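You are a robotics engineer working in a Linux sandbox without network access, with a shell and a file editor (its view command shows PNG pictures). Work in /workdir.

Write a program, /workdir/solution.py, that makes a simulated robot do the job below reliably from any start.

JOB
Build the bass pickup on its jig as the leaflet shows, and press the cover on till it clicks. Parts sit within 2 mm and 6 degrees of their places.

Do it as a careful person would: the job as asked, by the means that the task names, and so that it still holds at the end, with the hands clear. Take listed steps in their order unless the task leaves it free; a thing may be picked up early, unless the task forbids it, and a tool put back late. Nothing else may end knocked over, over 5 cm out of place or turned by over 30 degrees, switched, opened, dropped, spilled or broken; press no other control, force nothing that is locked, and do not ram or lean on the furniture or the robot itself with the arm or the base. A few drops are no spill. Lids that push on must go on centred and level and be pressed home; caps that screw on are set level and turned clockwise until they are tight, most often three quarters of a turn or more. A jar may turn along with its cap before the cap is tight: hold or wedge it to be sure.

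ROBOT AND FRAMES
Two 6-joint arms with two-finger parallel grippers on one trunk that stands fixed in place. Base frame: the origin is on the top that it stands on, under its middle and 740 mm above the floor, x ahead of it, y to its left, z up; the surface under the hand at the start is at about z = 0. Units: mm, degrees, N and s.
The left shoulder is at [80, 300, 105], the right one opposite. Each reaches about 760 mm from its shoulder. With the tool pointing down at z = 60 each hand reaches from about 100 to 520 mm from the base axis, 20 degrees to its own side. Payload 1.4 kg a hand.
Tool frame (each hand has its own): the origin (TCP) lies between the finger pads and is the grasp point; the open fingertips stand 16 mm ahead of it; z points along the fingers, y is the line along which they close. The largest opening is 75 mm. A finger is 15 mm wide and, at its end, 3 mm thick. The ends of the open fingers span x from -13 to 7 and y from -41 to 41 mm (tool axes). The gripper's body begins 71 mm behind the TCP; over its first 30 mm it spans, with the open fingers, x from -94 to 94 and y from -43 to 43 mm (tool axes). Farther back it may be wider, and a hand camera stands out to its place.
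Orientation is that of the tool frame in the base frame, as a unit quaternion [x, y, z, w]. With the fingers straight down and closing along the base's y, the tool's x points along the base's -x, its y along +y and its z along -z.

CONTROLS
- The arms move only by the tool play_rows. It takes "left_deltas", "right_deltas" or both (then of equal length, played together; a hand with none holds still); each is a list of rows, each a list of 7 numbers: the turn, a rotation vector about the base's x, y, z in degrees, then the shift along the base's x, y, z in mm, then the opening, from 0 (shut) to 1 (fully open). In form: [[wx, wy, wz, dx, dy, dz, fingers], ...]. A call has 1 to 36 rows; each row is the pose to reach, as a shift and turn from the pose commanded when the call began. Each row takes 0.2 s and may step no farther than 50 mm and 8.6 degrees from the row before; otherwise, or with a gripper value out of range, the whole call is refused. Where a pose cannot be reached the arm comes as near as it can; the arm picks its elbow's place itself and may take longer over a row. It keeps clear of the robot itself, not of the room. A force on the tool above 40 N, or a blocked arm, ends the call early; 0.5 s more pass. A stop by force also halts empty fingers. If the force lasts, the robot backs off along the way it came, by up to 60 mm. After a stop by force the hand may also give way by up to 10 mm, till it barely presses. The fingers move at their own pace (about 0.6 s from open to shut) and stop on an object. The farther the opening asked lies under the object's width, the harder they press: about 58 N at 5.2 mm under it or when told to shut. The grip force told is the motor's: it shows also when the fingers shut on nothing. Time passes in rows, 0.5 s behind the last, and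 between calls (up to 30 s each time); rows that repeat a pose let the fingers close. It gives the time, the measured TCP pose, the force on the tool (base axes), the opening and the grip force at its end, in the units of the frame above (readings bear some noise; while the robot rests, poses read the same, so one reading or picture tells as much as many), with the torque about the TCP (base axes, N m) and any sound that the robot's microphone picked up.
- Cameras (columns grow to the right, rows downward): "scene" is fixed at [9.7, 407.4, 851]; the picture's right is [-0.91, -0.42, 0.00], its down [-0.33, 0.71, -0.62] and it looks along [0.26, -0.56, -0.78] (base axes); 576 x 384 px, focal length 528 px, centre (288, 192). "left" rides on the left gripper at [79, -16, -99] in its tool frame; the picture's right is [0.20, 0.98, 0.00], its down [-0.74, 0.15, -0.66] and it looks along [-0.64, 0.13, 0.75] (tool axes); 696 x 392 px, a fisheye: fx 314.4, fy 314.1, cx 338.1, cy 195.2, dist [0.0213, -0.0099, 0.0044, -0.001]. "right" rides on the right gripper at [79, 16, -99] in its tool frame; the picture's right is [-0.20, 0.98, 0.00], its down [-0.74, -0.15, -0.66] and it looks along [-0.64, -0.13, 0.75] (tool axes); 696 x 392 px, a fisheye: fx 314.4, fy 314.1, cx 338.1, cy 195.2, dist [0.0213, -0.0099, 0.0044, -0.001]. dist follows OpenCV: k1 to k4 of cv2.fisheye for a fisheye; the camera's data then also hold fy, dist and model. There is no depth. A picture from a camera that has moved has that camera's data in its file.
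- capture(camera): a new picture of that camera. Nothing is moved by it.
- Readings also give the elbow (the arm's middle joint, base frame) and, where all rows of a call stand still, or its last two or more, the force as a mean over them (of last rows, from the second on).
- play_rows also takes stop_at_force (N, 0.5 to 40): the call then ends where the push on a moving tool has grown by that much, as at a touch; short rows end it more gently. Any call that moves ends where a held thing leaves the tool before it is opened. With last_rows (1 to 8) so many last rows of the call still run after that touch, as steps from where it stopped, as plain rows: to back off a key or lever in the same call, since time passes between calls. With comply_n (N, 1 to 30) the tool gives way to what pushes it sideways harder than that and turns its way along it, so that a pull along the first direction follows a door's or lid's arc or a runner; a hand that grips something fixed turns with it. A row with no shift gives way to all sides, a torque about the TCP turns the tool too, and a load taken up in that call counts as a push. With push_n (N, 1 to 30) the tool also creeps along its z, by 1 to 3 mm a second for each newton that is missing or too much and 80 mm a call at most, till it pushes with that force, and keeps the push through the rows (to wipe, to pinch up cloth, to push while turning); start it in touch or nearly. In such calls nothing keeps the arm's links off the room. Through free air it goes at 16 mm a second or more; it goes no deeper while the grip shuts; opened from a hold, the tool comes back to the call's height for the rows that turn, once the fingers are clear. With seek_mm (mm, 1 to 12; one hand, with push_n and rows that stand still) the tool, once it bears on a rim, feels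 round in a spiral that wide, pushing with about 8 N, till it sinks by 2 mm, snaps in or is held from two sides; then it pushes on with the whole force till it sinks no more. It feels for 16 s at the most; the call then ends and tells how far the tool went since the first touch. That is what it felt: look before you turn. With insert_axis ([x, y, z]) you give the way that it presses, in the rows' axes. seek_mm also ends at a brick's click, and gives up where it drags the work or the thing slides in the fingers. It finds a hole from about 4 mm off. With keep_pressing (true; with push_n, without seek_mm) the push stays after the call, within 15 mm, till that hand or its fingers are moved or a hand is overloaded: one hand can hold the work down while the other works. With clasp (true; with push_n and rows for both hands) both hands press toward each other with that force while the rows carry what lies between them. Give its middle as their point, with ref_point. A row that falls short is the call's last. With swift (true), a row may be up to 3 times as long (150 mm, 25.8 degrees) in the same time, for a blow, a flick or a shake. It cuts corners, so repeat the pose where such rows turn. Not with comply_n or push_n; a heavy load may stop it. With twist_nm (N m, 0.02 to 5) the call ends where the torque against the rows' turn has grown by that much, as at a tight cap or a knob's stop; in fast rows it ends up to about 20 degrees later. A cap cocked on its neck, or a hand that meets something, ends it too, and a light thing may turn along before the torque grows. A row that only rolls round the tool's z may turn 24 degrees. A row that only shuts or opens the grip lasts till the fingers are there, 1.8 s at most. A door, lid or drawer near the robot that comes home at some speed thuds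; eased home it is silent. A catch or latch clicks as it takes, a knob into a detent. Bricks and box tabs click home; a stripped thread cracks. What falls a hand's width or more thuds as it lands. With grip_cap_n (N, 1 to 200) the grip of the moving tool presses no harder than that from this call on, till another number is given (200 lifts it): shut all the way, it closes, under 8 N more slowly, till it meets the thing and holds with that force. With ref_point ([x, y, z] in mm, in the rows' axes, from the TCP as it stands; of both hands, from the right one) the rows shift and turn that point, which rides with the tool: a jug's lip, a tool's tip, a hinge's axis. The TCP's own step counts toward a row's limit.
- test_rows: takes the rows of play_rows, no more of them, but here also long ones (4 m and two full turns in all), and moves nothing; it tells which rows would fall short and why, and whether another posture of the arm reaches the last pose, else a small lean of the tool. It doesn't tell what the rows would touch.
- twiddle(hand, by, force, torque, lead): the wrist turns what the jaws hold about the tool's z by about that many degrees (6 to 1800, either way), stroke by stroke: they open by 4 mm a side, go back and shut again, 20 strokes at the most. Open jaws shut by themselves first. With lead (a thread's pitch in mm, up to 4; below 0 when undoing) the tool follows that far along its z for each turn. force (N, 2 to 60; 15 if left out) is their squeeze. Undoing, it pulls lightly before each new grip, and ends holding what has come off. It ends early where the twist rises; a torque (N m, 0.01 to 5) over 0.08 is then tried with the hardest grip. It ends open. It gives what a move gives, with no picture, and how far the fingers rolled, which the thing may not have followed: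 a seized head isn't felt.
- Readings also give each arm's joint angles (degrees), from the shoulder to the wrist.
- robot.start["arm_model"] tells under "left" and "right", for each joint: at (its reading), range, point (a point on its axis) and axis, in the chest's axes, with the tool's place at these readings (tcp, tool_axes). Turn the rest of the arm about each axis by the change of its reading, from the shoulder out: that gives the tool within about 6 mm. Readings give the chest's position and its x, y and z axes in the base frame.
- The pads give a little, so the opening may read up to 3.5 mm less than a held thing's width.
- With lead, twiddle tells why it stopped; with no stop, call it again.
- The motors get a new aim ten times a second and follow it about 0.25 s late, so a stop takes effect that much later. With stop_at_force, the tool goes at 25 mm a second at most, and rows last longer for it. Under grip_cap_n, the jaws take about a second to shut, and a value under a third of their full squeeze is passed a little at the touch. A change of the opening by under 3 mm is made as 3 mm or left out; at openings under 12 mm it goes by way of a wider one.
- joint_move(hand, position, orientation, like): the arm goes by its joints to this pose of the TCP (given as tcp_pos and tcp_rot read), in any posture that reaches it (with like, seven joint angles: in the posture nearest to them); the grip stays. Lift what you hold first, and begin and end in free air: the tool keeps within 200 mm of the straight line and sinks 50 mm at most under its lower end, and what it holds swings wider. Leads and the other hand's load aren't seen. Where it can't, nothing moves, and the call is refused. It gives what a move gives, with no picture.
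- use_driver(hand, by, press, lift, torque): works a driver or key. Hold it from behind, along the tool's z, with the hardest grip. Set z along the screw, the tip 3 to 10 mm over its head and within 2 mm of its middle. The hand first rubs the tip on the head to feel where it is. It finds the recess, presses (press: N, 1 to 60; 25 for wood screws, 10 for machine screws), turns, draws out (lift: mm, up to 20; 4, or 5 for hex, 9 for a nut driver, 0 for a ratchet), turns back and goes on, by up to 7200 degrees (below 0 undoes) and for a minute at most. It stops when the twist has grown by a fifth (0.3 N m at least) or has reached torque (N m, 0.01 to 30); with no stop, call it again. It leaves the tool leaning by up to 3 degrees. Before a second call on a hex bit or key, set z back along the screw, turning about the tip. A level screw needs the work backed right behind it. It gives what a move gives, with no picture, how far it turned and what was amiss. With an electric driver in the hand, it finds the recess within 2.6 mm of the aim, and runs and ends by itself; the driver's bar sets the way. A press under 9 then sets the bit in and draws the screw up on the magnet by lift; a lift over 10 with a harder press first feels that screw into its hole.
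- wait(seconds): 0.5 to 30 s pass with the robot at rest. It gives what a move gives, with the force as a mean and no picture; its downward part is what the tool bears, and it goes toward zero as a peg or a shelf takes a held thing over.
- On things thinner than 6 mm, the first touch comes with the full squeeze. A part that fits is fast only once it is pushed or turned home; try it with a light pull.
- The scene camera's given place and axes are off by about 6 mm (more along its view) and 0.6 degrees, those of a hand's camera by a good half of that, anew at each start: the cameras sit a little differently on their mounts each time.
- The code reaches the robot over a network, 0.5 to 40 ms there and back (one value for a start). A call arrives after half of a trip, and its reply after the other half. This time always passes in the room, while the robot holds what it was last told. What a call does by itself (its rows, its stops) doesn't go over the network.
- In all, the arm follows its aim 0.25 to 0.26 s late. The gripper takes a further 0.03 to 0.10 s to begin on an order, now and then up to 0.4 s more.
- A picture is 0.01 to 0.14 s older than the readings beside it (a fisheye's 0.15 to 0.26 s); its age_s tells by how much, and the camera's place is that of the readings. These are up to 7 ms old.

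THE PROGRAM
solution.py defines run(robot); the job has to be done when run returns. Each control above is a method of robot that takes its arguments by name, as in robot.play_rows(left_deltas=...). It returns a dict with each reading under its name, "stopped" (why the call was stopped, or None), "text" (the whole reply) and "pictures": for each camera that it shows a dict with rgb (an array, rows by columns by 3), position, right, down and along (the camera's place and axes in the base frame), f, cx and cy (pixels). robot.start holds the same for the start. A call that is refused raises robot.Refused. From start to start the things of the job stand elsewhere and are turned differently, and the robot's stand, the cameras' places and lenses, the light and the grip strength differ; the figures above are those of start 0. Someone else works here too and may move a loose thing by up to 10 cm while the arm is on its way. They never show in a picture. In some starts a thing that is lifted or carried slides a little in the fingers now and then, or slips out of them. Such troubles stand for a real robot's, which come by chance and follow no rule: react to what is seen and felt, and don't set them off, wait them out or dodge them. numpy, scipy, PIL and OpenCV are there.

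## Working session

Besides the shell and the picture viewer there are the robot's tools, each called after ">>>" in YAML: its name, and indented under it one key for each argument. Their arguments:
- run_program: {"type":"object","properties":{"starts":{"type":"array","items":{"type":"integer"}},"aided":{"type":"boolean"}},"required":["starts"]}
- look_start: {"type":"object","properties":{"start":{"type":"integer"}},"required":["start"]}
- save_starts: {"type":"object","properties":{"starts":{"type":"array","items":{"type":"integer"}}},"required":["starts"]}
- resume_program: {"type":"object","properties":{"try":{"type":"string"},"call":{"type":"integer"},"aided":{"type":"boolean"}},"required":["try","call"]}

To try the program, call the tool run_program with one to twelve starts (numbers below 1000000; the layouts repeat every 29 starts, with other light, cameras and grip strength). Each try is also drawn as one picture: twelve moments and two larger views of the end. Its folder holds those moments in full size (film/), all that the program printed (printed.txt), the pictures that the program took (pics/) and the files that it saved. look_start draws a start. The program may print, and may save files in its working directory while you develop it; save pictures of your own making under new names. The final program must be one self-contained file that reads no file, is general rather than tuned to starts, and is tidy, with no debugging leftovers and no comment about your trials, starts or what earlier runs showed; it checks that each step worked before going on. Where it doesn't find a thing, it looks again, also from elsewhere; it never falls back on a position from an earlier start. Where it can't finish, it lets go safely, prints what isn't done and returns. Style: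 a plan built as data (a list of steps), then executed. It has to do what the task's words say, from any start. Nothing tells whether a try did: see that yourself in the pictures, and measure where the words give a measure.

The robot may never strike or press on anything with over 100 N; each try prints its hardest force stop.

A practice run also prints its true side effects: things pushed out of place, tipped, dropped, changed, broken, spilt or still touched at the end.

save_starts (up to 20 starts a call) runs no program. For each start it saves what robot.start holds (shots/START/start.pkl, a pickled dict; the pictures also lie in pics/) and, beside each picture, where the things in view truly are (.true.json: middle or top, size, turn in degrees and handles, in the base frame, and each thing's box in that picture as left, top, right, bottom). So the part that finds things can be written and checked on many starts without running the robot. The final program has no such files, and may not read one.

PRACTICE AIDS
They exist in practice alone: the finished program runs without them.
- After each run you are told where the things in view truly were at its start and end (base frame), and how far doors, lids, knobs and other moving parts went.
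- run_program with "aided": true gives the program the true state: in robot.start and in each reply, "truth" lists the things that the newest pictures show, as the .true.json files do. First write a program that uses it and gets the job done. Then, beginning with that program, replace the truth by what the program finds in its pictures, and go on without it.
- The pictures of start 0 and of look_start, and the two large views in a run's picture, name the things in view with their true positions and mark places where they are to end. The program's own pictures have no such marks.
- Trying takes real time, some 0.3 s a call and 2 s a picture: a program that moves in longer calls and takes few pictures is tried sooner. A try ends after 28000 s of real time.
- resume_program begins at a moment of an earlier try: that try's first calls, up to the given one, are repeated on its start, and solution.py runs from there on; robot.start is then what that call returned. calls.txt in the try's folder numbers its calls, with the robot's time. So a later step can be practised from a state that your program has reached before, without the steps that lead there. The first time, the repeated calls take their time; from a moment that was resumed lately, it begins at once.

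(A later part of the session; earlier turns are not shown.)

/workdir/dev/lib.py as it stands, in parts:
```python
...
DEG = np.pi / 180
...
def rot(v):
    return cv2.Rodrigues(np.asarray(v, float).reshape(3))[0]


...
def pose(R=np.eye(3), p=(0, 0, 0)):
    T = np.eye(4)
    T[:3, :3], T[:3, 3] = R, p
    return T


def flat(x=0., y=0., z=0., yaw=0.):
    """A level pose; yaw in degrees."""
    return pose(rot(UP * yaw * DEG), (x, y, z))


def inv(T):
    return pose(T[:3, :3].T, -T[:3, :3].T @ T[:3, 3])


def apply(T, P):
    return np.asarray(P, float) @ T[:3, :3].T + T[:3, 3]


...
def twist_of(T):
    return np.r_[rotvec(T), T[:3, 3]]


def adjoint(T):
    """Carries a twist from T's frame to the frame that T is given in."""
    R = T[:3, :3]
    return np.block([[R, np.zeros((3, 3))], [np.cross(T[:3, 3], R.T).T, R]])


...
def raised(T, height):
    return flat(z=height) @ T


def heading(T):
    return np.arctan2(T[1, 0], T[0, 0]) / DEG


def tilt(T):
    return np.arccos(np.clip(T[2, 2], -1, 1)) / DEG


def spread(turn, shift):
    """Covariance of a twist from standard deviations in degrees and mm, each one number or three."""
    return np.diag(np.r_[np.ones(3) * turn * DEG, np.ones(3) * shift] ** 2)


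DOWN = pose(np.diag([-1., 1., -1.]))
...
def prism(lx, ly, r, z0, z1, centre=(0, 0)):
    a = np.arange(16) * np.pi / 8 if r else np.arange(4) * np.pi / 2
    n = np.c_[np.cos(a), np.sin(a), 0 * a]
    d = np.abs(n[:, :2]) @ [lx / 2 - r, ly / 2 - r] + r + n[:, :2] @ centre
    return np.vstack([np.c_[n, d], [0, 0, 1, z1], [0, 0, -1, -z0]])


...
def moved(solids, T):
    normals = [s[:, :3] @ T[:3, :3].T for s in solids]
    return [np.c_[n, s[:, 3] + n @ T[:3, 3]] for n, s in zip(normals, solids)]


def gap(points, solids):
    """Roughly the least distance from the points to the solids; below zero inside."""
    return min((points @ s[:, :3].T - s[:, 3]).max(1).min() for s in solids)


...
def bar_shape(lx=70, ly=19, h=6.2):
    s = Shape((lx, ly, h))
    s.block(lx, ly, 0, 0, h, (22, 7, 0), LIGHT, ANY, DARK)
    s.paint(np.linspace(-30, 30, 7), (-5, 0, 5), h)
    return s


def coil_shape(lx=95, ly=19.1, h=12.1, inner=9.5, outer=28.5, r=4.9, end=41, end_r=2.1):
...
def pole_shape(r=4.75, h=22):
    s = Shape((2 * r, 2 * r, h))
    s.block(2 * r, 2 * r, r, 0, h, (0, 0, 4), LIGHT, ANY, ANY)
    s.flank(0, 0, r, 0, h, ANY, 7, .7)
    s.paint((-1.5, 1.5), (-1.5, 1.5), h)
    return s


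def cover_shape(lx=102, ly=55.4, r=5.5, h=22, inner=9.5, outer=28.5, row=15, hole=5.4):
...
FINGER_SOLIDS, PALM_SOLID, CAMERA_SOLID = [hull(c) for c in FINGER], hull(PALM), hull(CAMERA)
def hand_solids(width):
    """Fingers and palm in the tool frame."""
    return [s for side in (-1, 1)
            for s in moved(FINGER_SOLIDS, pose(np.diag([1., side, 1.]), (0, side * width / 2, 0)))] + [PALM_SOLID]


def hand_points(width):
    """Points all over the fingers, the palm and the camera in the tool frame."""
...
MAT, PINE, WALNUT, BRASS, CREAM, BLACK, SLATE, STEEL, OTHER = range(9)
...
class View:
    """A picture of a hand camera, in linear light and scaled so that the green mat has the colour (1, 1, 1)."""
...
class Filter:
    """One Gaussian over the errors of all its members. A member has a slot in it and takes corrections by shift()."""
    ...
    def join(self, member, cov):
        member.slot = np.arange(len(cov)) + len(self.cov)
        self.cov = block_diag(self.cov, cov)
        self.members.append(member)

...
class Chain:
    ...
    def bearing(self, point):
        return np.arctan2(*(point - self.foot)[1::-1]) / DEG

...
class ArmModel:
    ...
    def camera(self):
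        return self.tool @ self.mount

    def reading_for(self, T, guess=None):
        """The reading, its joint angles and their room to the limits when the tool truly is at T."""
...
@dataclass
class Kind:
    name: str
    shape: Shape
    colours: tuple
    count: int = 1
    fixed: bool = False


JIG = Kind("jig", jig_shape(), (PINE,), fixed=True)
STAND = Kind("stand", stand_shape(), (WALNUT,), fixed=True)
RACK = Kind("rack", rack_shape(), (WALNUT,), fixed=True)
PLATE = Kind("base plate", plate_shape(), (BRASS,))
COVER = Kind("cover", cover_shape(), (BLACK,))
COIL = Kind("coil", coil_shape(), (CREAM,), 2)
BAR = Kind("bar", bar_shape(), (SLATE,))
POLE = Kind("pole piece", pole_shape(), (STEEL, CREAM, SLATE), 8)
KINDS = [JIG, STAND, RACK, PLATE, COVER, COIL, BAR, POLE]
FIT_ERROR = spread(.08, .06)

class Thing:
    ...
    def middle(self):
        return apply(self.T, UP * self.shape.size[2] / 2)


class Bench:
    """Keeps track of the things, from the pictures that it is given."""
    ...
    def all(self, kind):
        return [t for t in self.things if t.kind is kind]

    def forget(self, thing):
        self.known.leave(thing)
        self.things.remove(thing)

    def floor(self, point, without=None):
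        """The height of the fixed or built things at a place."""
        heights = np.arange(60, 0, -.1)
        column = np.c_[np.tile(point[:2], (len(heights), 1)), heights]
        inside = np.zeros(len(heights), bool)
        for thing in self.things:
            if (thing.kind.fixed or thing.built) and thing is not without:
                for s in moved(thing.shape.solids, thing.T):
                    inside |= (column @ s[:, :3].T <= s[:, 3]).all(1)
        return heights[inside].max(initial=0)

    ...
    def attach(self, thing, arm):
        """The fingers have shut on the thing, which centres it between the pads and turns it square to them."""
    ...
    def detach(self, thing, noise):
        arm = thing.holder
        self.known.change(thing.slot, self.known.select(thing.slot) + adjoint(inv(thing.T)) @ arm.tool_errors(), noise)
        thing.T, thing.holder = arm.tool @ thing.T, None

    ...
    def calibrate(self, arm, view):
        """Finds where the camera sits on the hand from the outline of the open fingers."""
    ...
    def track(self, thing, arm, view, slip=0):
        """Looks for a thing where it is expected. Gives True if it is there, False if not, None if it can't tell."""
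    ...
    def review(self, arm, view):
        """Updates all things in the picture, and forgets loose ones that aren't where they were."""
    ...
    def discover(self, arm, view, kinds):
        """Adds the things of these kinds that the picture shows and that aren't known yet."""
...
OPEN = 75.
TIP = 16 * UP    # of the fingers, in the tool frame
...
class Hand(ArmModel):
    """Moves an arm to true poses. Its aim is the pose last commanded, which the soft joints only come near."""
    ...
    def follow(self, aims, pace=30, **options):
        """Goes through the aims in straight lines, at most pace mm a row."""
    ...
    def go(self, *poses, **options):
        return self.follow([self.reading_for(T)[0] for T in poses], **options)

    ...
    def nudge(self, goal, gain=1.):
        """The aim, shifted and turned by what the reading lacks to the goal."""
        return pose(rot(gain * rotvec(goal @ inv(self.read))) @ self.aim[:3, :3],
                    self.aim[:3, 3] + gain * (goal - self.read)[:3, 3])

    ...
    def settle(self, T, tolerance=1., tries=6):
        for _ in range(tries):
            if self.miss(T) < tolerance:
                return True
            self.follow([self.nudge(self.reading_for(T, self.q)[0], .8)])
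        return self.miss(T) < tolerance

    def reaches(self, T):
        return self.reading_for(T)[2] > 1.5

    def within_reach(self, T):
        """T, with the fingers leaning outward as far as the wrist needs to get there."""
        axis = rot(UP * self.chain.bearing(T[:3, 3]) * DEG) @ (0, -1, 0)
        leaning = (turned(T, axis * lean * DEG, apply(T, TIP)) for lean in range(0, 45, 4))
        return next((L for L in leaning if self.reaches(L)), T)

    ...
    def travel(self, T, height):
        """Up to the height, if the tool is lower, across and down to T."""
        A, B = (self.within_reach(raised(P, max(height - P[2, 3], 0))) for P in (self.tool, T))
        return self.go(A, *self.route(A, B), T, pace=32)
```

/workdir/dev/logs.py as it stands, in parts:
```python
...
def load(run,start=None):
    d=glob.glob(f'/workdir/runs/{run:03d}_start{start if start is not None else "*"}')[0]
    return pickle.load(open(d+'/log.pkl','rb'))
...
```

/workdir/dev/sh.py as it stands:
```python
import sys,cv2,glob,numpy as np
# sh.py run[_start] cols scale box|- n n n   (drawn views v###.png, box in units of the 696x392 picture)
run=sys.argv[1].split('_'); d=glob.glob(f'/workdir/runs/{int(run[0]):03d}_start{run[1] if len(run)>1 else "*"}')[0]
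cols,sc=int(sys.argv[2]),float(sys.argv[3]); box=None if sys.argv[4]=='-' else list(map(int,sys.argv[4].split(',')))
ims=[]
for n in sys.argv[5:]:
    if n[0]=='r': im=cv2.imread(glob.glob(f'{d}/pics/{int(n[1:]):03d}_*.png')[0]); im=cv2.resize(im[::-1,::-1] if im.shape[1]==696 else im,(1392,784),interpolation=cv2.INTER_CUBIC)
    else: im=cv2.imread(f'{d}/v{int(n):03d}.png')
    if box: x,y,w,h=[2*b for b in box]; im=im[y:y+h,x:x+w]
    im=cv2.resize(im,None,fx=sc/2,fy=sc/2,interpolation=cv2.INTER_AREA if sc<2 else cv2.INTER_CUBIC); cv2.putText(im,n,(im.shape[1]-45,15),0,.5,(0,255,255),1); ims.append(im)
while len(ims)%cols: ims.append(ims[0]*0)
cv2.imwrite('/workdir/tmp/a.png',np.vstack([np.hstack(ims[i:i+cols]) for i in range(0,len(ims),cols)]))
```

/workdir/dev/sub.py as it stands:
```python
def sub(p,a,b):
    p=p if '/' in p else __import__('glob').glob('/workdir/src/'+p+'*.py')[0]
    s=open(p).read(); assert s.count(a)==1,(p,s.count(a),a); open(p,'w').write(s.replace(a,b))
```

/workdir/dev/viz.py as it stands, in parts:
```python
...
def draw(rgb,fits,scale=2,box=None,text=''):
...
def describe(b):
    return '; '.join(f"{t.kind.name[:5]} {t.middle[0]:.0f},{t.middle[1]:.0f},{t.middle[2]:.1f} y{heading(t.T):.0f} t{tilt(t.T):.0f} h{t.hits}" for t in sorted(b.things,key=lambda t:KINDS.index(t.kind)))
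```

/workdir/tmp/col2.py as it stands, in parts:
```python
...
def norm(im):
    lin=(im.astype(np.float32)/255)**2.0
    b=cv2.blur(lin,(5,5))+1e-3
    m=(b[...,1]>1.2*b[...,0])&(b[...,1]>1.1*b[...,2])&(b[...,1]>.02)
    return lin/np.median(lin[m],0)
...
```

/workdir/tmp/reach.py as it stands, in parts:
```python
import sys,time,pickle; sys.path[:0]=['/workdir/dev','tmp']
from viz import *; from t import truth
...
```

```bash
cd /workdir/src
python3 - <<'E'
import sys; sys.path.insert(0,'/workdir/dev')
from sub import sub
sub('50','''class Kind:
    name: str
    shape: Shape
    colours: tuple
    count: int = 1
    fixed: bool = False
''','''class Kind:
    name: str
    shape: Shape
    colours: tuple
    fixed: bool = False
    tip: float = 0      # the height of the fingertips over its foot when it is held
    entry: float = 0    # the height over its seat at which it first meets the work
    force: float = 30   # of the grip, in N
''')
sub('50','''(BRASS,))
COVER = Kind("cover", cover_shape(), (BLACK,))
COIL = Kind("coil", coil_shape(), (CREAM,), 2)
BAR = Kind("bar", bar_shape(), (SLATE,))
POLE = Kind("pole piece", pole_shape(), (STEEL, CREAM, SLATE), 8)''','''(BRASS,), tip=0, entry=8, force=45)
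COVER = Kind("cover", cover_shape(), (BLACK,), tip=8, entry=23, force=25)
COIL = Kind("coil", coil_shape(), (CREAM,), tip=2.5, entry=10, force=25)
BAR = Kind("bar", bar_shape(), (SLATE,), tip=1.5, entry=4.5)
POLE = Kind("pole piece", pole_shape(), (STEEL, CREAM, SLATE), tip=14, entry=19.5)''')
sub('50','''    def floor(self,''','''    def clearance(self, tool, width, without=()):
        """The room round a hand with its fingers this far open. Room below the fingertips counts 3 mm more."""
        tool = raised(tool, 3)
        points, solids = apply(tool, hand_points(width)), moved(hand_solids(width) + [CAMERA_SOLID], tool)
        room = min(points[:, 2].min() + 1, gap(points, TRUNK))
        for thing in self.things:
            near = np.linalg.norm(thing.middle[:2] - tool[:2, 3]) < 130 + thing.shape.size[0] / 2
            if near and not thing.holder and thing not in without:
                room = min(room, gap(points, moved(thing.shape.solids, thing.T)),
                           gap(apply(thing.T, thing.shape.edges[:, :3]), solids))
        return room

    def floor(self,''')
sub('50','''FIT_ERROR =''','''TRUNK = [prism(104, 104, 52, 0, 60), prism(80, 80, 40, 0, 500)]
FIT_ERROR =''')
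E
cat > 70_builder.py <<'E'


# ---------------------------------------------------------------- doing the job

class Seat:
    """Where a part is to go: a place on a base thing, or on the mat if there is no base."""

    def __init__(self, kind, base, place):
        self.kind, self.base, self.place = kind, base, place
        self.entry = kind.entry if base else 0

    def at(self, height=0., turn=0.):
        return (self.base.T if self.base else np.eye(4)) @ self.place @ flat(z=height, yaw=turn)


@dataclass
class Grasp:
    hand: Hand
    grip: np.ndarray    # the tool's pose in the thing's frame
    opening: float


def pinch(x, tip, yaw, pitch, roll=0):
    """The tool's pose with the lowest corner of the fingertips at this height. Below zero they pitch off the camera."""
    lean = rot((roll * DEG, 0, 0)) @ rot((0, pitch * DEG, 0))
    return flat(x, 0, tip + 7 * abs(np.sin(pitch * DEG)), yaw) @ pose(lean) @ DOWN @ pose(p=-TIP)


class Builder:
    def __init__(self, robot):
        self.robot, self.known, self.hands = robot, Filter(), []
        self.bench = Bench(self.known)
        for side in ("left", "right"):
            self.hands.append(Hand(robot, side, self.known, self.hands))

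    # ---- looking

    def look(self, hand, kinds=()):
        view = View(self.robot.capture(camera=hand.side)["pictures"][hand.side])
        hand.mounts.append(inv(hand.read) @ view.given)
        if hand.calibrations < 2 and hand.width > OPEN - 5:
            hand.calibrations += self.bench.calibrate(hand, view)
        for thing in self.bench.things:
            if thing.holder is hand:
                into = adjoint(inv(thing.T))
                thing.seen = self.bench.track(thing, hand, view, into @ spread((.1, .3, .1), (.15, .05, .15)) @ into.T)
        self.bench.review(hand, view)
        self.bench.discover(hand, view, kinds)
        return view

    # ---- choosing grasps

    def grips(self, thing, hand):
        """Tool poses in the thing's frame that could hold it, each with a cost."""
        outward = hand.chain.bearing(thing.middle) - heading(thing.T)
        reach = np.linalg.norm(thing.middle - hand.chain.foot) / 40
        if thing.kind is POLE:
            for turn, pitch in itertools.product(range(-100, 101, 20), (0, -10, -20, -30, -40, 15)):
                yield reach + abs(turn) / 15 + abs(pitch), pinch(0, POLE.tip, outward + turn, pitch)
            return
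        rolls = (0, -7, 7, -12, 12) if thing.kind in (COVER, COIL) else (0,)
        for yaw, pitch, x, roll in itertools.product((0, 180), (0, -10, -20, -30, 12), (0, -12, 12, -24, 24), rolls):
            turn = abs((yaw - outward + 180) % 360 - 180)
            tip = thing.kind.tip + thing.shape.size[1] / 2 * abs(np.sin(roll * DEG))
            if turn < 125:
                yield reach + turn / 15 + abs(pitch) + abs(x) + 3 * abs(roll), pinch(x, tip, yaw, pitch, roll)

    def turn_for(self, hand, held, seat):
        """How to turn a part that lies at the pose held in the tool frame, so that the hand can set it on the seat."""
        def tool(turn, height):
            return seat.at(height, turn) @ inv(held)

        def twist(turn):
            return abs((heading(tool(turn, 0) @ DOWN) - hand.chain.bearing(seat.at()[:3, 3]) + 180) % 360 - 180)
        for turn in sorted(range(0, 360, 30 if seat.kind is POLE else 180), key=twist):
            if twist(turn) < 125 and hand.reaches(tool(turn, seat.entry + 6)) and hand.reaches(tool(turn, 0)):
                return turn
        return None

    def plan_grasp(self, thing, seat):
        options = sorted(((cost, i, grip) for i, hand in enumerate(self.hands) for cost, grip in self.grips(thing, hand)
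                          if np.linalg.norm(thing.middle - hand.chain.foot) < 620), key=lambda o: o[0])
        width, best, most = thing.shape.size[1], None, 1
        for _, i, grip in options:
            hand, tool = self.hands[i], thing.T @ grip
            room, opening = max((min(self.bench.clearance(tool, w, [thing]), 3), w) for w in (width + 13, width + 7))
            if room > most and hand.reaches(raised(tool, 10)) and self.turn_for(hand, inv(grip), seat) is not None:
                best, most = Grasp(hand, grip, opening), room
                if room == 3:
                    break
        return best

    # ---- moving parts

    def cruise(self, hand):
        """The height of the tool at which it and its load pass over everything."""
        tallest = max((apply(t.T, t.shape.edges[:, :3])[:, 2].max() for t in self.bench.things if not t.holder),
                      default=45)
        below = max([t.T[2, 3] for t in self.bench.things if t.holder is hand] + [TIP[2]])
        return max(tallest, 30) + 22 + below

    def take(self, thing, grasp):
        hand = grasp.hand

        def tool(height=0.):
            return raised(thing.T @ grasp.grip, height)
        hand.opening = grasp.opening + 15 if grasp.opening < 50 else OPEN
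        hand.travel(hand.within_reach(tool(max(25, self.cruise(hand) - tool()[2, 3]))), self.cruise(hand))
        self.look(hand)
        hand.opening = grasp.opening
        above = thing.shape.size[2] - thing.kind.tip + 5
        hand.go(hand.within_reach(tool(above)))
        hand.settle(hand.within_reach(tool(above)), 1.5)
        hand.follow([hand.nudge(hand.reading_for(tool(1))[0])], pace=8)
        hand.settle(tool(), .8, 4)
        if thing.kind is PLATE:
            hand.follow([raised(hand.aim, -3)])
        self.look(hand)
        hand.grip(0, grip_cap_n=thing.kind.force)
        self.bench.attach(thing, hand)
        hand.go(hand.within_reach(tool_now := raised(hand.tool, 20)), pace=8)
        self.look(hand)
E
cd /workdir; cat src/[0-9]*.py > dev/lib.py
cat > dev/xp.py <<'E'
# experiment helpers
import sys,pickle,os,time
from viz import *
class Rec:
    def __init__(s,r): s.r=r; s.start=r.start; s.Refused=r.Refused; s.log=[]; s.last={}
    def __getattr__(s,n):
        def f(**kw):
            r=s.last=getattr(s.r,n)(**kw); s.log.append((n,kw,{k:v for k,v in r.items() if k!='pictures'})); return r
        return f
def err(A,B):
    t=twist_of(inv(A)@B); return np.r_[t[3:],t[:3]/DEG]
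class X(Builder):
    def __init__(s,robot,load=None):
        robot=Rec(robot)
        if load:
            s.__dict__.update(pickle.load(open(load,'rb'))); s.robot=robot
            for t in s.bench.things: t.kind=next(k for k in KINDS if k.name==t.kind.name); t.shape=t.kind.shape
            for h in s.hands: h.robot=s.robot
        else: super().__init__(robot); s.extra={}; s.base=0
        s.shots=[]
    def save(s,name):
        for h in s.hands: h.robot=None
        for t in s.bench.things: t.fit=None
        d={k:v for k,v in s.__dict__.items() if k not in('robot','shots')}; d['base']=s.n
        pickle.dump(d,open(name+'.pkl','wb')); print('SAVED',name,'at call',s.n)
        for h in s.hands: h.robot=s.robot
    @property
    def n(s): return s.base+len(s.robot.log)
    def look(s,h,kinds=()):
        v=super().look(h,kinds); r=s.robot.last; s.truth=r.get('truth'); p=r['pictures'][h.side]
        fits=[t for t in s.bench.things if t.fit is not None and t.fit.view is v]
        cv2.imwrite(f'v{s.n:03d}.png',draw(p['rgb'],[t.fit for t in fits],2,text=f'{s.n}')[...,::-1])
        s.shots.append(dict(n=s.n,pic=p,side=h.side,width=h.width,camera=h.camera,mount=h.mount,truth=s.truth,things=[(id(t),t.kind.name,t.T.copy(),t.holder is h,t.built,t in fits and bool(t.seen)) for t in s.bench.things if t.holder in(None,h)]))
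        return v
    def dump(s): pickle.dump(s.shots,open('shots.pkl','wb')); pickle.dump(s.robot.log,open('log.pkl','wb'))
    def true(s,name,near=None):
        L=[t for t in s.truth or [] if name in t['name']]
        if near is not None: L=sorted(L,key=lambda t:np.linalg.norm(t['centre']-near))[:1]
        return [(t['centre'],t['yaw'],t['tilt']) for t in L]
E
cat > solution.py <<'E'
import sys; sys.path.insert(0,'/workdir/dev')
from xp import *
def run(robot):
  x=X(robot); B=x.bench; L,R=x.hands
  try:
    def view(h,r,az): return h.within_reach(flat(*h.chain.foot[:2],0,az)@flat(r,0,125)@DOWN)
    def park(h): h.opening=OPEN; h.travel(view(h,170,0),110)
    for h,s in ((R,1),(L,-1)):
        x.look(h,KINDS)
        for r,az in ((350,15),(350,40),(300,65),(180,50)):
            h.travel(view(h,r,s*az),110); x.look(h,KINDS)
        park(h)
    for t in list(B.things):
        if t.hits<2 or tilt(t.T)>45: B.forget(t)
    print(describe(B)); jig=B.all(JIG)[0]
    def do(kind,base,place,offs,bottom=0):
        seat=Seat(kind,base,place); t0=time.time()
        thing,g=next((t,g) for t in sorted(B.all(kind),key=lambda t:-t.middle[1]) if not t.built and (g:=x.plan_grasp(t,seat)))
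        h=g.hand
        for o in x.hands:
            if o is not h and np.linalg.norm(o.tool[:2,3]-o.chain.foot[:2])>200: park(o)
        x.take(thing,g); print('==',kind.name,h.side,'w',h.width,thing.seen,round(thing.fit.share,2),err(inv(g.grip),thing.T))
        turn=x.turn_for(h,thing.T,seat)
        goal=lambda z,dx=0,dy=0: seat.at(0,turn)@flat(dx,dy,z)@inv(thing.T)
        now=lambda: err(seat.at(0,turn),h.tool@thing.T)
        e=kind.entry; h.travel(h.within_reach(goal(e+10)),x.cruise(h)); x.look(h); h.go(goal(e+4),pace=6); h.settle(goal(e+3)); x.look(h); x.save(f'c{x.n}')
        for dx,dy in offs:
            h.go(goal(e+3,dx,dy),pace=4); h.settle(goal(e+1.5,dx,dy),.6); x.look(h); h.settle(goal(e+1,dx,dy),.45,10)
            out=[now()[:3]]; s=f'{thing.fit.share:.2f}'
            for i in range(14):
                h.follow([raised(h.aim,-2.5 if now()[2]>e-4 or now()[2]<bottom+5 else -4)],pace=1.3); out.append(now()[:3])
                if (h.read-h.aim)[2,3]>9 or bottom and now()[2]<bottom: break
            print('OFF',dx,dy,s,' '.join('%.1f,%.1f,%.1f '%tuple(o) for o in out[:5]+out[5:][-2:]),h.force[2])
        x.look(h); h.follow([raised(h.aim,4)]); h.grip(thing.shape.size[1]+6); B.detach(thing,spread(.5,(.4,.4,1+bottom))); thing.built=True
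        h.go(h.within_reach(raised(h.tool,25)),pace=8); x.look(h)
        print('placed',thing.seen,round(thing.fit.share,2),err(seat.at(0,turn),thing.T),x.true(kind.name[-4:],seat.at()[:3,3]))
        return thing
    plate=do(PLATE,jig,flat(z=19.6),[(0,0)])
    do(BAR,plate,flat(z=2.5),[(1.2,0),(0,1.2),(0,0)])
    c1=do(COIL,plate,flat(0,15,9.2),[(1.2,0),(0,1.2),(0,0)])
    c2=do(COIL,plate,flat(0,-15,9.2),[(0,0)])
    do(POLE,c1,flat(9.5,0,-6.7),[(0,0),(.7,0),(-.7,0),(0,.7),(0,-.7),(1.4,0),(0,1.4),(0,0)],7)
    do(POLE,c2,flat(9.5,0,-6.7),[(0,0)],7)
    do(POLE,c2,flat(-28.5,0,-6.7),[(0,0)],7)
    x.extra.update(plate=plate,c1=c1,c2=c2); x.save('end')
    do(COVER,plate,flat(z=2.5),[(1.2,0),(0,1.2),(0,0)])
    x.save('cover')
  finally: x.dump()
E
```

```text
(no output)
```

>>> run_program:
  starts: [32]
  aided: true

```text
start 32: the program crashed; ended at 69 s after 56 calls; force stops 0; side effects: none; picture: runs/010_start32/film.png
truly, at the start (base frame, mm): brass base plate middle [215.0, 24.0, 9.0], turned 99.0 degrees; alnico bar middle [358.0, 235.0, 18.0], turned -90.0 degrees; wound coil middle [164.0, -171.0, 6.0], turned 55.0 degrees; wound coil middle [382.0, -147.0, 6.0], turned 113.0 degrees; pole piece middle [428.0, -49.0, 11.0], turned -61.0 degrees; pole piece middle [469.0, -196.0, 11.0], turned -49.0 degrees; pole piece middle [360.0, 155.0, 11.0], turned 42.0 degrees; pole piece middle [514.0, -95.0, 11.0], turned 54.0 degrees; pole piece middle [401.0, 22.0, 11.0], turned -26.0 degrees; pole piece middle [440.0, -109.0, 11.0], turned -63.0 degrees; pickup cover middle [459.0, 111.0, 11.0], turned 70.0 degrees; knurled post nut middle [398.0, -285.0, 5.0], turned 90.0 degrees; knurled post nut middle [458.0, -285.0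, 5.0], turned 90.0 degrees; bridge bar middle [438.0, -345.0, 5.0], turned -90.0 degrees; brass saddle middle [318.0, -285.0, 8.0], turned -79.0 degrees; brass saddle middle [318.0, -345.0, 8.0], turned -94.0 degrees
truly, at the end (base frame, mm): brass base plate middle [328.0, 50.0, 29.0], turned 90.0 degrees; wound coil middle [164.0, -171.0, 6.0], turned 55.0 degrees; wound coil middle [382.0, -147.0, 6.0], turned 113.0 degrees; pole piece middle [428.0, -49.0, 11.0], turned -61.0 degrees; pole piece middle [469.0, -196.0, 11.0], turned -49.0 degrees; pole piece middle [230.0, 141.0, 11.0], turned 121.0 degrees; pole piece middle [360.0, 155.0, 11.0], turned 42.0 degrees; pole piece middle [514.0, -95.0, 11.0], turned 54.0 degrees; pole piece middle [401.0, 22.0, 11.0], turned -26.0 degrees; pole piece middle [107.0, -17.0, 11.0], turned 74.0 degrees; pole piece middle [440.0, -109.0, 11.0], turned -63.0 degrees; pickup cover middle [459.0, 111.0, 11.0], turned 70.0 degrees; brass saddle middle [258.0, -285.0, 8.0], turned -99.0 degrees; brass saddle middle [258.0, -345.0, 8.0], turned -84.0 degrees; brass saddle middle [318.0, -285.0, 8.0], turned -79.0 degrees; brass saddle middle [318.0, -345.0, 8.0], turned -94.0 degrees
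jig 317,57,9.6 y91 t0 h8; stand 298,243,2.5 y1 t0 h6; rack 274,-134,8.1 y91 t0 h5; base  204,30,1.3 y100 t0 h5; cover 448,120,11.0 y70 t0 h6; coil 373,-140,6.1 y114 t0 h4; coil 155,-167,6.0 y55 t0 h3; pole  418,-42,11.0 y-11 t0 h7; pole  391,30,11.1 y-6 t0 h7; pole  431,-101,11.0 y1 t0 h5; pole  461,-188,11.0 y-22 t0 h4; pole  218,148,11.0 y9 t0 h2; pole  96,-13,11.1 y30 t0 h3; pole  505,-87,11.0 y6 t0 h2
== base plate left w 54.4 True 0.76 [ 0.95 -0.18  0.44 -0.02  0.11 -0.05]
SAVED c40 at call 40
OFF 0 0 0.72 -0.1,0.2,9.2  0.3,0.3,8.4  0.2,0.1,6.8  0.4,0.2,4.6  0.4,0.1,1.9  0.1,-0.2,1.3  0.0,-0.3,1.2  6.4
placed True 0.89 [ 0.05 -0.15  1.6  -0.35 -0.04  0.15] [([328.0, 50.0, 29.0], 90.0, 0)]
Traceback (most recent call last):
  File "solution.py", line 39, in run
    do(BAR,plate,flat(z=2.5),[(1.2,0),(0,1.2),(0,0)])
    ~~^^^^^^^^^^^^^^^^^^^^^^^^^^^^^^^^^^^^^^^^^^^^^^^
  File "solution.py", line 18, in do
    thing,g=next((t,g) for t in sorted(B.all(kind),key=lambda t:-t.middle[1]) if not t.built and (g:=x.plan_grasp(t,seat)))
            ~~~~^^^^^^^^^^^^^^^^^^^^^^^^^^^^^^^^^^^^^^^^^^^^^^^^^^^^^^^^^^^^^^^^^^^^^^^^^^^^^^^^^^^^^^^^^^^^^^^^^^^^^^^^^^^
StopIteration
```

```bash
cd /workdir; sed -i 's/for r,az in ((350,15),(350,40),(300,65),(180,50)):/for r,az in ((260,-10),(350,15),(350,40),(300,65),(180,50),(220,20)):/' solution.py; grep -n "for r,az" solution.py
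```

```text
10:        for r,az in ((260,-10),(350,15),(350,40),(300,65),(180,50),(220,20)):
```

>>> run_program:
  starts: [32]
  aided: true

```text
start 32: the program crashed; ended at 609 s after 574 calls; force stops 0; side effects: none; picture: runs/011_start32/film.png
truly, at the start (base frame, mm): brass base plate middle [215.0, 24.0, 9.0], turned 99.0 degrees; alnico bar middle [358.0, 235.0, 18.0], turned -90.0 degrees; wound coil middle [164.0, -171.0, 6.0], turned 55.0 degrees; wound coil middle [382.0, -147.0, 6.0], turned 113.0 degrees; pole piece middle [428.0, -49.0, 11.0], turned -61.0 degrees; pole piece middle [469.0, -196.0, 11.0], turned -49.0 degrees; pole piece middle [360.0, 155.0, 11.0], turned 42.0 degrees; pole piece middle [514.0, -95.0, 11.0], turned 54.0 degrees; pole piece middle [401.0, 22.0, 11.0], turned -26.0 degrees; pole piece middle [440.0, -109.0, 11.0], turned -63.0 degrees; pickup cover middle [459.0, 111.0, 11.0], turned 70.0 degrees; knurled post nut middle [398.0, -285.0, 5.0], turned 90.0 degrees; knurled post nut middle [458.0, -285.0, 5.0], turned 90.0 degrees; bridge bar middle [438.0, -345.0, 5.0], turned -90.0 degrees; brass saddle middle [318.0, -285.0, 8.0], turned -79.0 degrees; brass saddle middle [318.0, -345.0, 8.0], turned -94.0 degrees
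truly, at the end (base frame, mm): brass base plate middle [328.0, 50.0, 29.0], turned 90.0 degrees; alnico bar middle [328.0, 50.0, 26.0], turned -90.0 degrees; wound coil middle [343.0, 50.0, 35.0], turned 90.0 degrees; wound coil middle [313.0, 50.0, 35.0], turned 90.0 degrees; pole piece middle [428.0, -49.0, 11.0], turned -61.0 degrees; pole piece middle [469.0, -196.0, 11.0], turned -49.0 degrees; pole piece middle [230.0, 141.0, 11.0], turned 121.0 degrees; pole piece middle [312.0, 60.0, 34.0], turned 27.0 degrees; pole piece middle [343.0, 60.0, 34.0], turned -97.0 degrees; pole piece middle [401.0, 22.0, 11.0], turned -26.0 degrees; pole piece middle [107.0, -17.0, 11.0], turned 74.0 degrees; pole piece middle [440.0, -109.0, 11.0], turned -63.0 degrees; pickup cover middle [459.0, 111.0, 11.0], turned 70.0 degrees; pickup leaflet middle [642.0, 65.0, 133.0], turned -91.0 degrees; brass saddle middle [318.0, -285.0, 8.0], turned -79.0 degrees; knurled post nut middle [398.0, -285.0, 5.0], turned 90.0 degrees
.6,-0.6  3.7
placed False 0.96 [ 0.13 -0.07  0.2  -0.56 -0.58  0.09] [([313.0, 50.0, 35.0], 90.0, 0)]
== coil right w 18.5 True 0.87 [-0.41  0.33  1.04 -0.16 -0.18 -0.04]
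SAVED c285 at call 285
OFF 0 0 0.95 1.5,-0.6,11.6  0.1,0.3,8.6  0.0,0.5,6.6  -0.2,0.6,1.9  0.0,0.4,1.3  -0.1,0.5,-0.7  -0.2,0.5,-0.8  3.9
placed False 0.92 [-0.03  0.83 -1.05 -0.34 -0.61 -0.  ] [([342.0, 50.0, 35.0], 90.0, 0)]
== pole piece left w 8.1 True 0.74 [ 0.75 -0.37  0.58 -0.05 -0.21  0.14]
SAVED c338 at call 338
OFF 0 0 0.66 -0.5,-0.1,20.5  -0.7,0.1,19.7  -1.3,0.6,18.0  -1.0,0.6,18.2  -1.0,0.6,18.1  -1.0,0.6,18.0  -1.2,0.7,17.7  3.9
OFF 0.7 0 0.85 0.6,0.3,20.9  1.1,-0.1,19.1  0.8,0.2,17.1  0.9,-0.2,16.4  0.8,0.0,12.6  0.9,0.2,7.5  0.8,0.3,5.3  1.4
OFF -0.7 0 0.66 1.2,-1.2,22.8  0.5,-0.6,21.9  -0.2,0.1,19.9  -1.1,0.6,18.0  -1.0,0.6,18.1  -1.0,0.6,18.0  -1.1,0.5,17.8  8.4
OFF 0 0.7 0.81 0.2,0.4,20.2  0.2,-0.0,19.5  0.4,-0.5,18.9  0.5,-0.6,16.4  0.5,-0.6,13.4  0.5,-0.5,8.9  0.5,-0.6,6.6  0.1
OFF 0 -0.7 0.81 -0.0,-0.8,20.9  0.6,-1.5,21.0  0.1,-1.0,18.6  0.3,-1.0,16.6  0.3,-0.9,13.3  0.2,-0.5,7.7  0.4,-0.3,5.9  0.3
OFF 1.4 0 0.63 1.3,0.3,20.2  1.4,0.2,19.7  1.7,0.0,18.3  2.2,0.1,16.7  1.7,-0.4,15.2  1.5,-0.1,8.2  1.5,-0.1,6.9  1.1
OFF 0 1.4 0.72 0.3,1.5,20.4  0.2,1.5,19.2  0.9,0.9,17.7  1.3,0.3,14.8  1.2,0.4,11.8  1.5,0.3,8.7  1.4,0.4,6.8  1.8
OFF 0 0 0.61 -0.1,-0.5,20.6  -1.0,0.4,18.2  -0.3,-0.2,17.5  0.1,-0.5,15.5  0.4,-0.6,11.1  0.1,-0.7,9.6  0.2,-0.7,6.7  0.7
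placed None 0.61 [ 0.65 -0.23  7.37 -0.08 -0.19  0.07] [([312.0, 60.0, 34.0], 27.0, 0)]
== pole piece right w 8.1 True 0.69 [-0.06 -0.45 -0.2  -0.04  0.42  1.5 ]
SAVED c547 at call 547
OFF 0 0 0.73 0.7,-0.3,19.9  0.8,-0.2,17.9  0.4,-0.2,13.8  0.2,0.2,9.6  0.2,0.3,5.3  0.7
placed None 0.73 [-0.45 -0.11 10.51  0.27 -0.14  0.02] [([343.0, 60.0, 34.0], -97.0, 0)]
Traceback (most recent call last):
  File "solution.py", line 44, in run
    do(POLE,c2,flat(-28.5,0,-6.7),[(0,0)],7)
    ~~^^^^^^^^^^^^^^^^^^^^^^^^^^^^^^^^^^^^^^
  File "solution.py", line 18, in do
    thing,g=next((t,g) for t in sorted(B.all(kind),key=lambda t:-t.middle[1]) if not t.built and (g:=x.plan_grasp(t,seat)))
            ~~~~^^^^^^^^^^^^^^^^^^^^^^^^^^^^^^^^^^^^^^^^^^^^^^^^^^^^^^^^^^^^^^^^^^^^^^^^^^^^^^^^^^^^^^^^^^^^^^^^^^^^^^^^^^^
StopIteration
```

```bash
cd /workdir; sed -n 1,17p runs/011_start32/printed.txt | cut -c1-420; ls runs/011_start32/v*.png | sed 's/.*v0*\([0-9]*\).png/\1/' | tr '\n' ' '; python3 dev/sh.py 11 3 2.4 225,140,250,220 $(ls runs/011_start32/v*.png | sed 's/.*v0*\([0-9]*\).png/\1/' | awk '$1>60' | sed -n '6p;15p;26p;33p;43p;50p')
```

```text
jig 315,65,9.6 y91 t0 h11; stand 293,251,2.6 y1 t0 h7; rack 275,-127,8.1 y91 t0 h7; base  203,36,1.2 y101 t0 h5; cover 446,130,11.0 y71 t0 h9; coil 374,-131,6.0 y115 t0 h7; coil 157,-161,6.0 y56 t0 h3; bar 341,252,18.8 y92 t1 h6; pole  418,-32,11.0 y-5 t0 h6; pole  418,-32,11.1 y-22 t0 h6; pole  432,-92,10.9 y15 t0 h5; pole  464,-178,11.0 y1 t0 h5; pole  389,39,11.1 y11 t0 h6; pole  346,171,11.0 y17 t0 h6; pole  506,
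== base plate left w 54.4 True 0.76 [ 0.43 -0.17  0.44 -0.07 -0.02 -0.08]
SAVED c44 at call 44
OFF 0 0 0.71 -0.7,-1.2,11.1  -0.6,-1.2,10.1  -0.6,-1.0,8.7  -0.5,-0.6,7.0  0.0,-0.2,5.3  0.3,-0.5,1.5  0.3,-0.5,1.5  7.6
placed True 0.92 [ 0.   -0.23  1.89 -0.15 -0.1   0.02] [([328.0, 50.0, 29.0], 90.0, 0)]
== bar left w 18.1 False 0.93 [-0.25 -0.    0.68  0.    0.12  0.  ]
SAVED c89 at call 89
OFF 1.2 0 0.97 0.8,-0.8,4.7  0.9,-0.7,4.5  1.3,-0.2,3.4  1.8,0.1,1.8  1.9,0.2,1.8  1.7,0.1,0.3  1.7,-0.1,0.2  6.2
OFF 0 1.2 0.93 0.1,1.3,5.6  1.1,2.2,3.1  1.1,2.2,2.9  1.0,2.1,2.8  1.1,2.0,2.7  1.2,2.0,1.3  1.4,1.7,1.4  7.2
OFF 0 0 1.00 0.3,-0.1,5.3  1.6,1.0,2.7  1.3,0.7,1.6  1.2,0.7,1.3  1.2,0.6,1.5  1.3,0.6,0.3  1.3,0.5,-0.2  5.5
placed True 0.87 [ 0.94  0.15 -0.8   0.04 -0.78  0.11] [([328.0, 52.0, 27.0], -90.0, 2)]
== coil right w 18.5 False 0.97 [-0.87  0.    2.37 -0.   -0.11  0.  ]
SAVED c178 at call 178
OFF 1.2 0 0.95 0.8,0.6,10.4  1.1,0.4,9.2  0.1,0.4,5.6  -0.0,0.4,2.0  0.3,0.2,1.4  -0.0,0.3,0.1  -0.0,0.0,-0.1  7.1
OFF 0 1.2 0.93 -0.5,1.0,10.7  1.0,0.8,9.0  0.9,0.9,7.0  0.0,1.3,3.6  0.4,1.0,1.4  -0.1,0.7,-0.8  0.0,0.9,-0.8  4.9
OFF 0 0 0.92 1.2,0.1,13.5  0.4,0.9,11.5  -0.3,1.1,8.2  0.0,0.8,6.1  0.0,0.6,3.4  0.4,0.5,-0.4  0.4,0.6,-0.6  3.7
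placed False 0.96 [ 0.13 -0.07  0.2  -0.56 -0.58  0.09] [([313.0, 50.0, 35.0], 90.0, 0)]
1 3 5 7 9 11 13 15 17 19 21 23 25 27 30 36 39 41 44 49 69 73 75 81 84 86 89 97 122 141 150 154 157 165 168 170 178 186 212 238 258 262 264 272 275 277 285 292 313 317 320 325 328 330 338 342 366 390 411 436 459 479 501 518 522 525 538 541 544 547 555 570 574 
```

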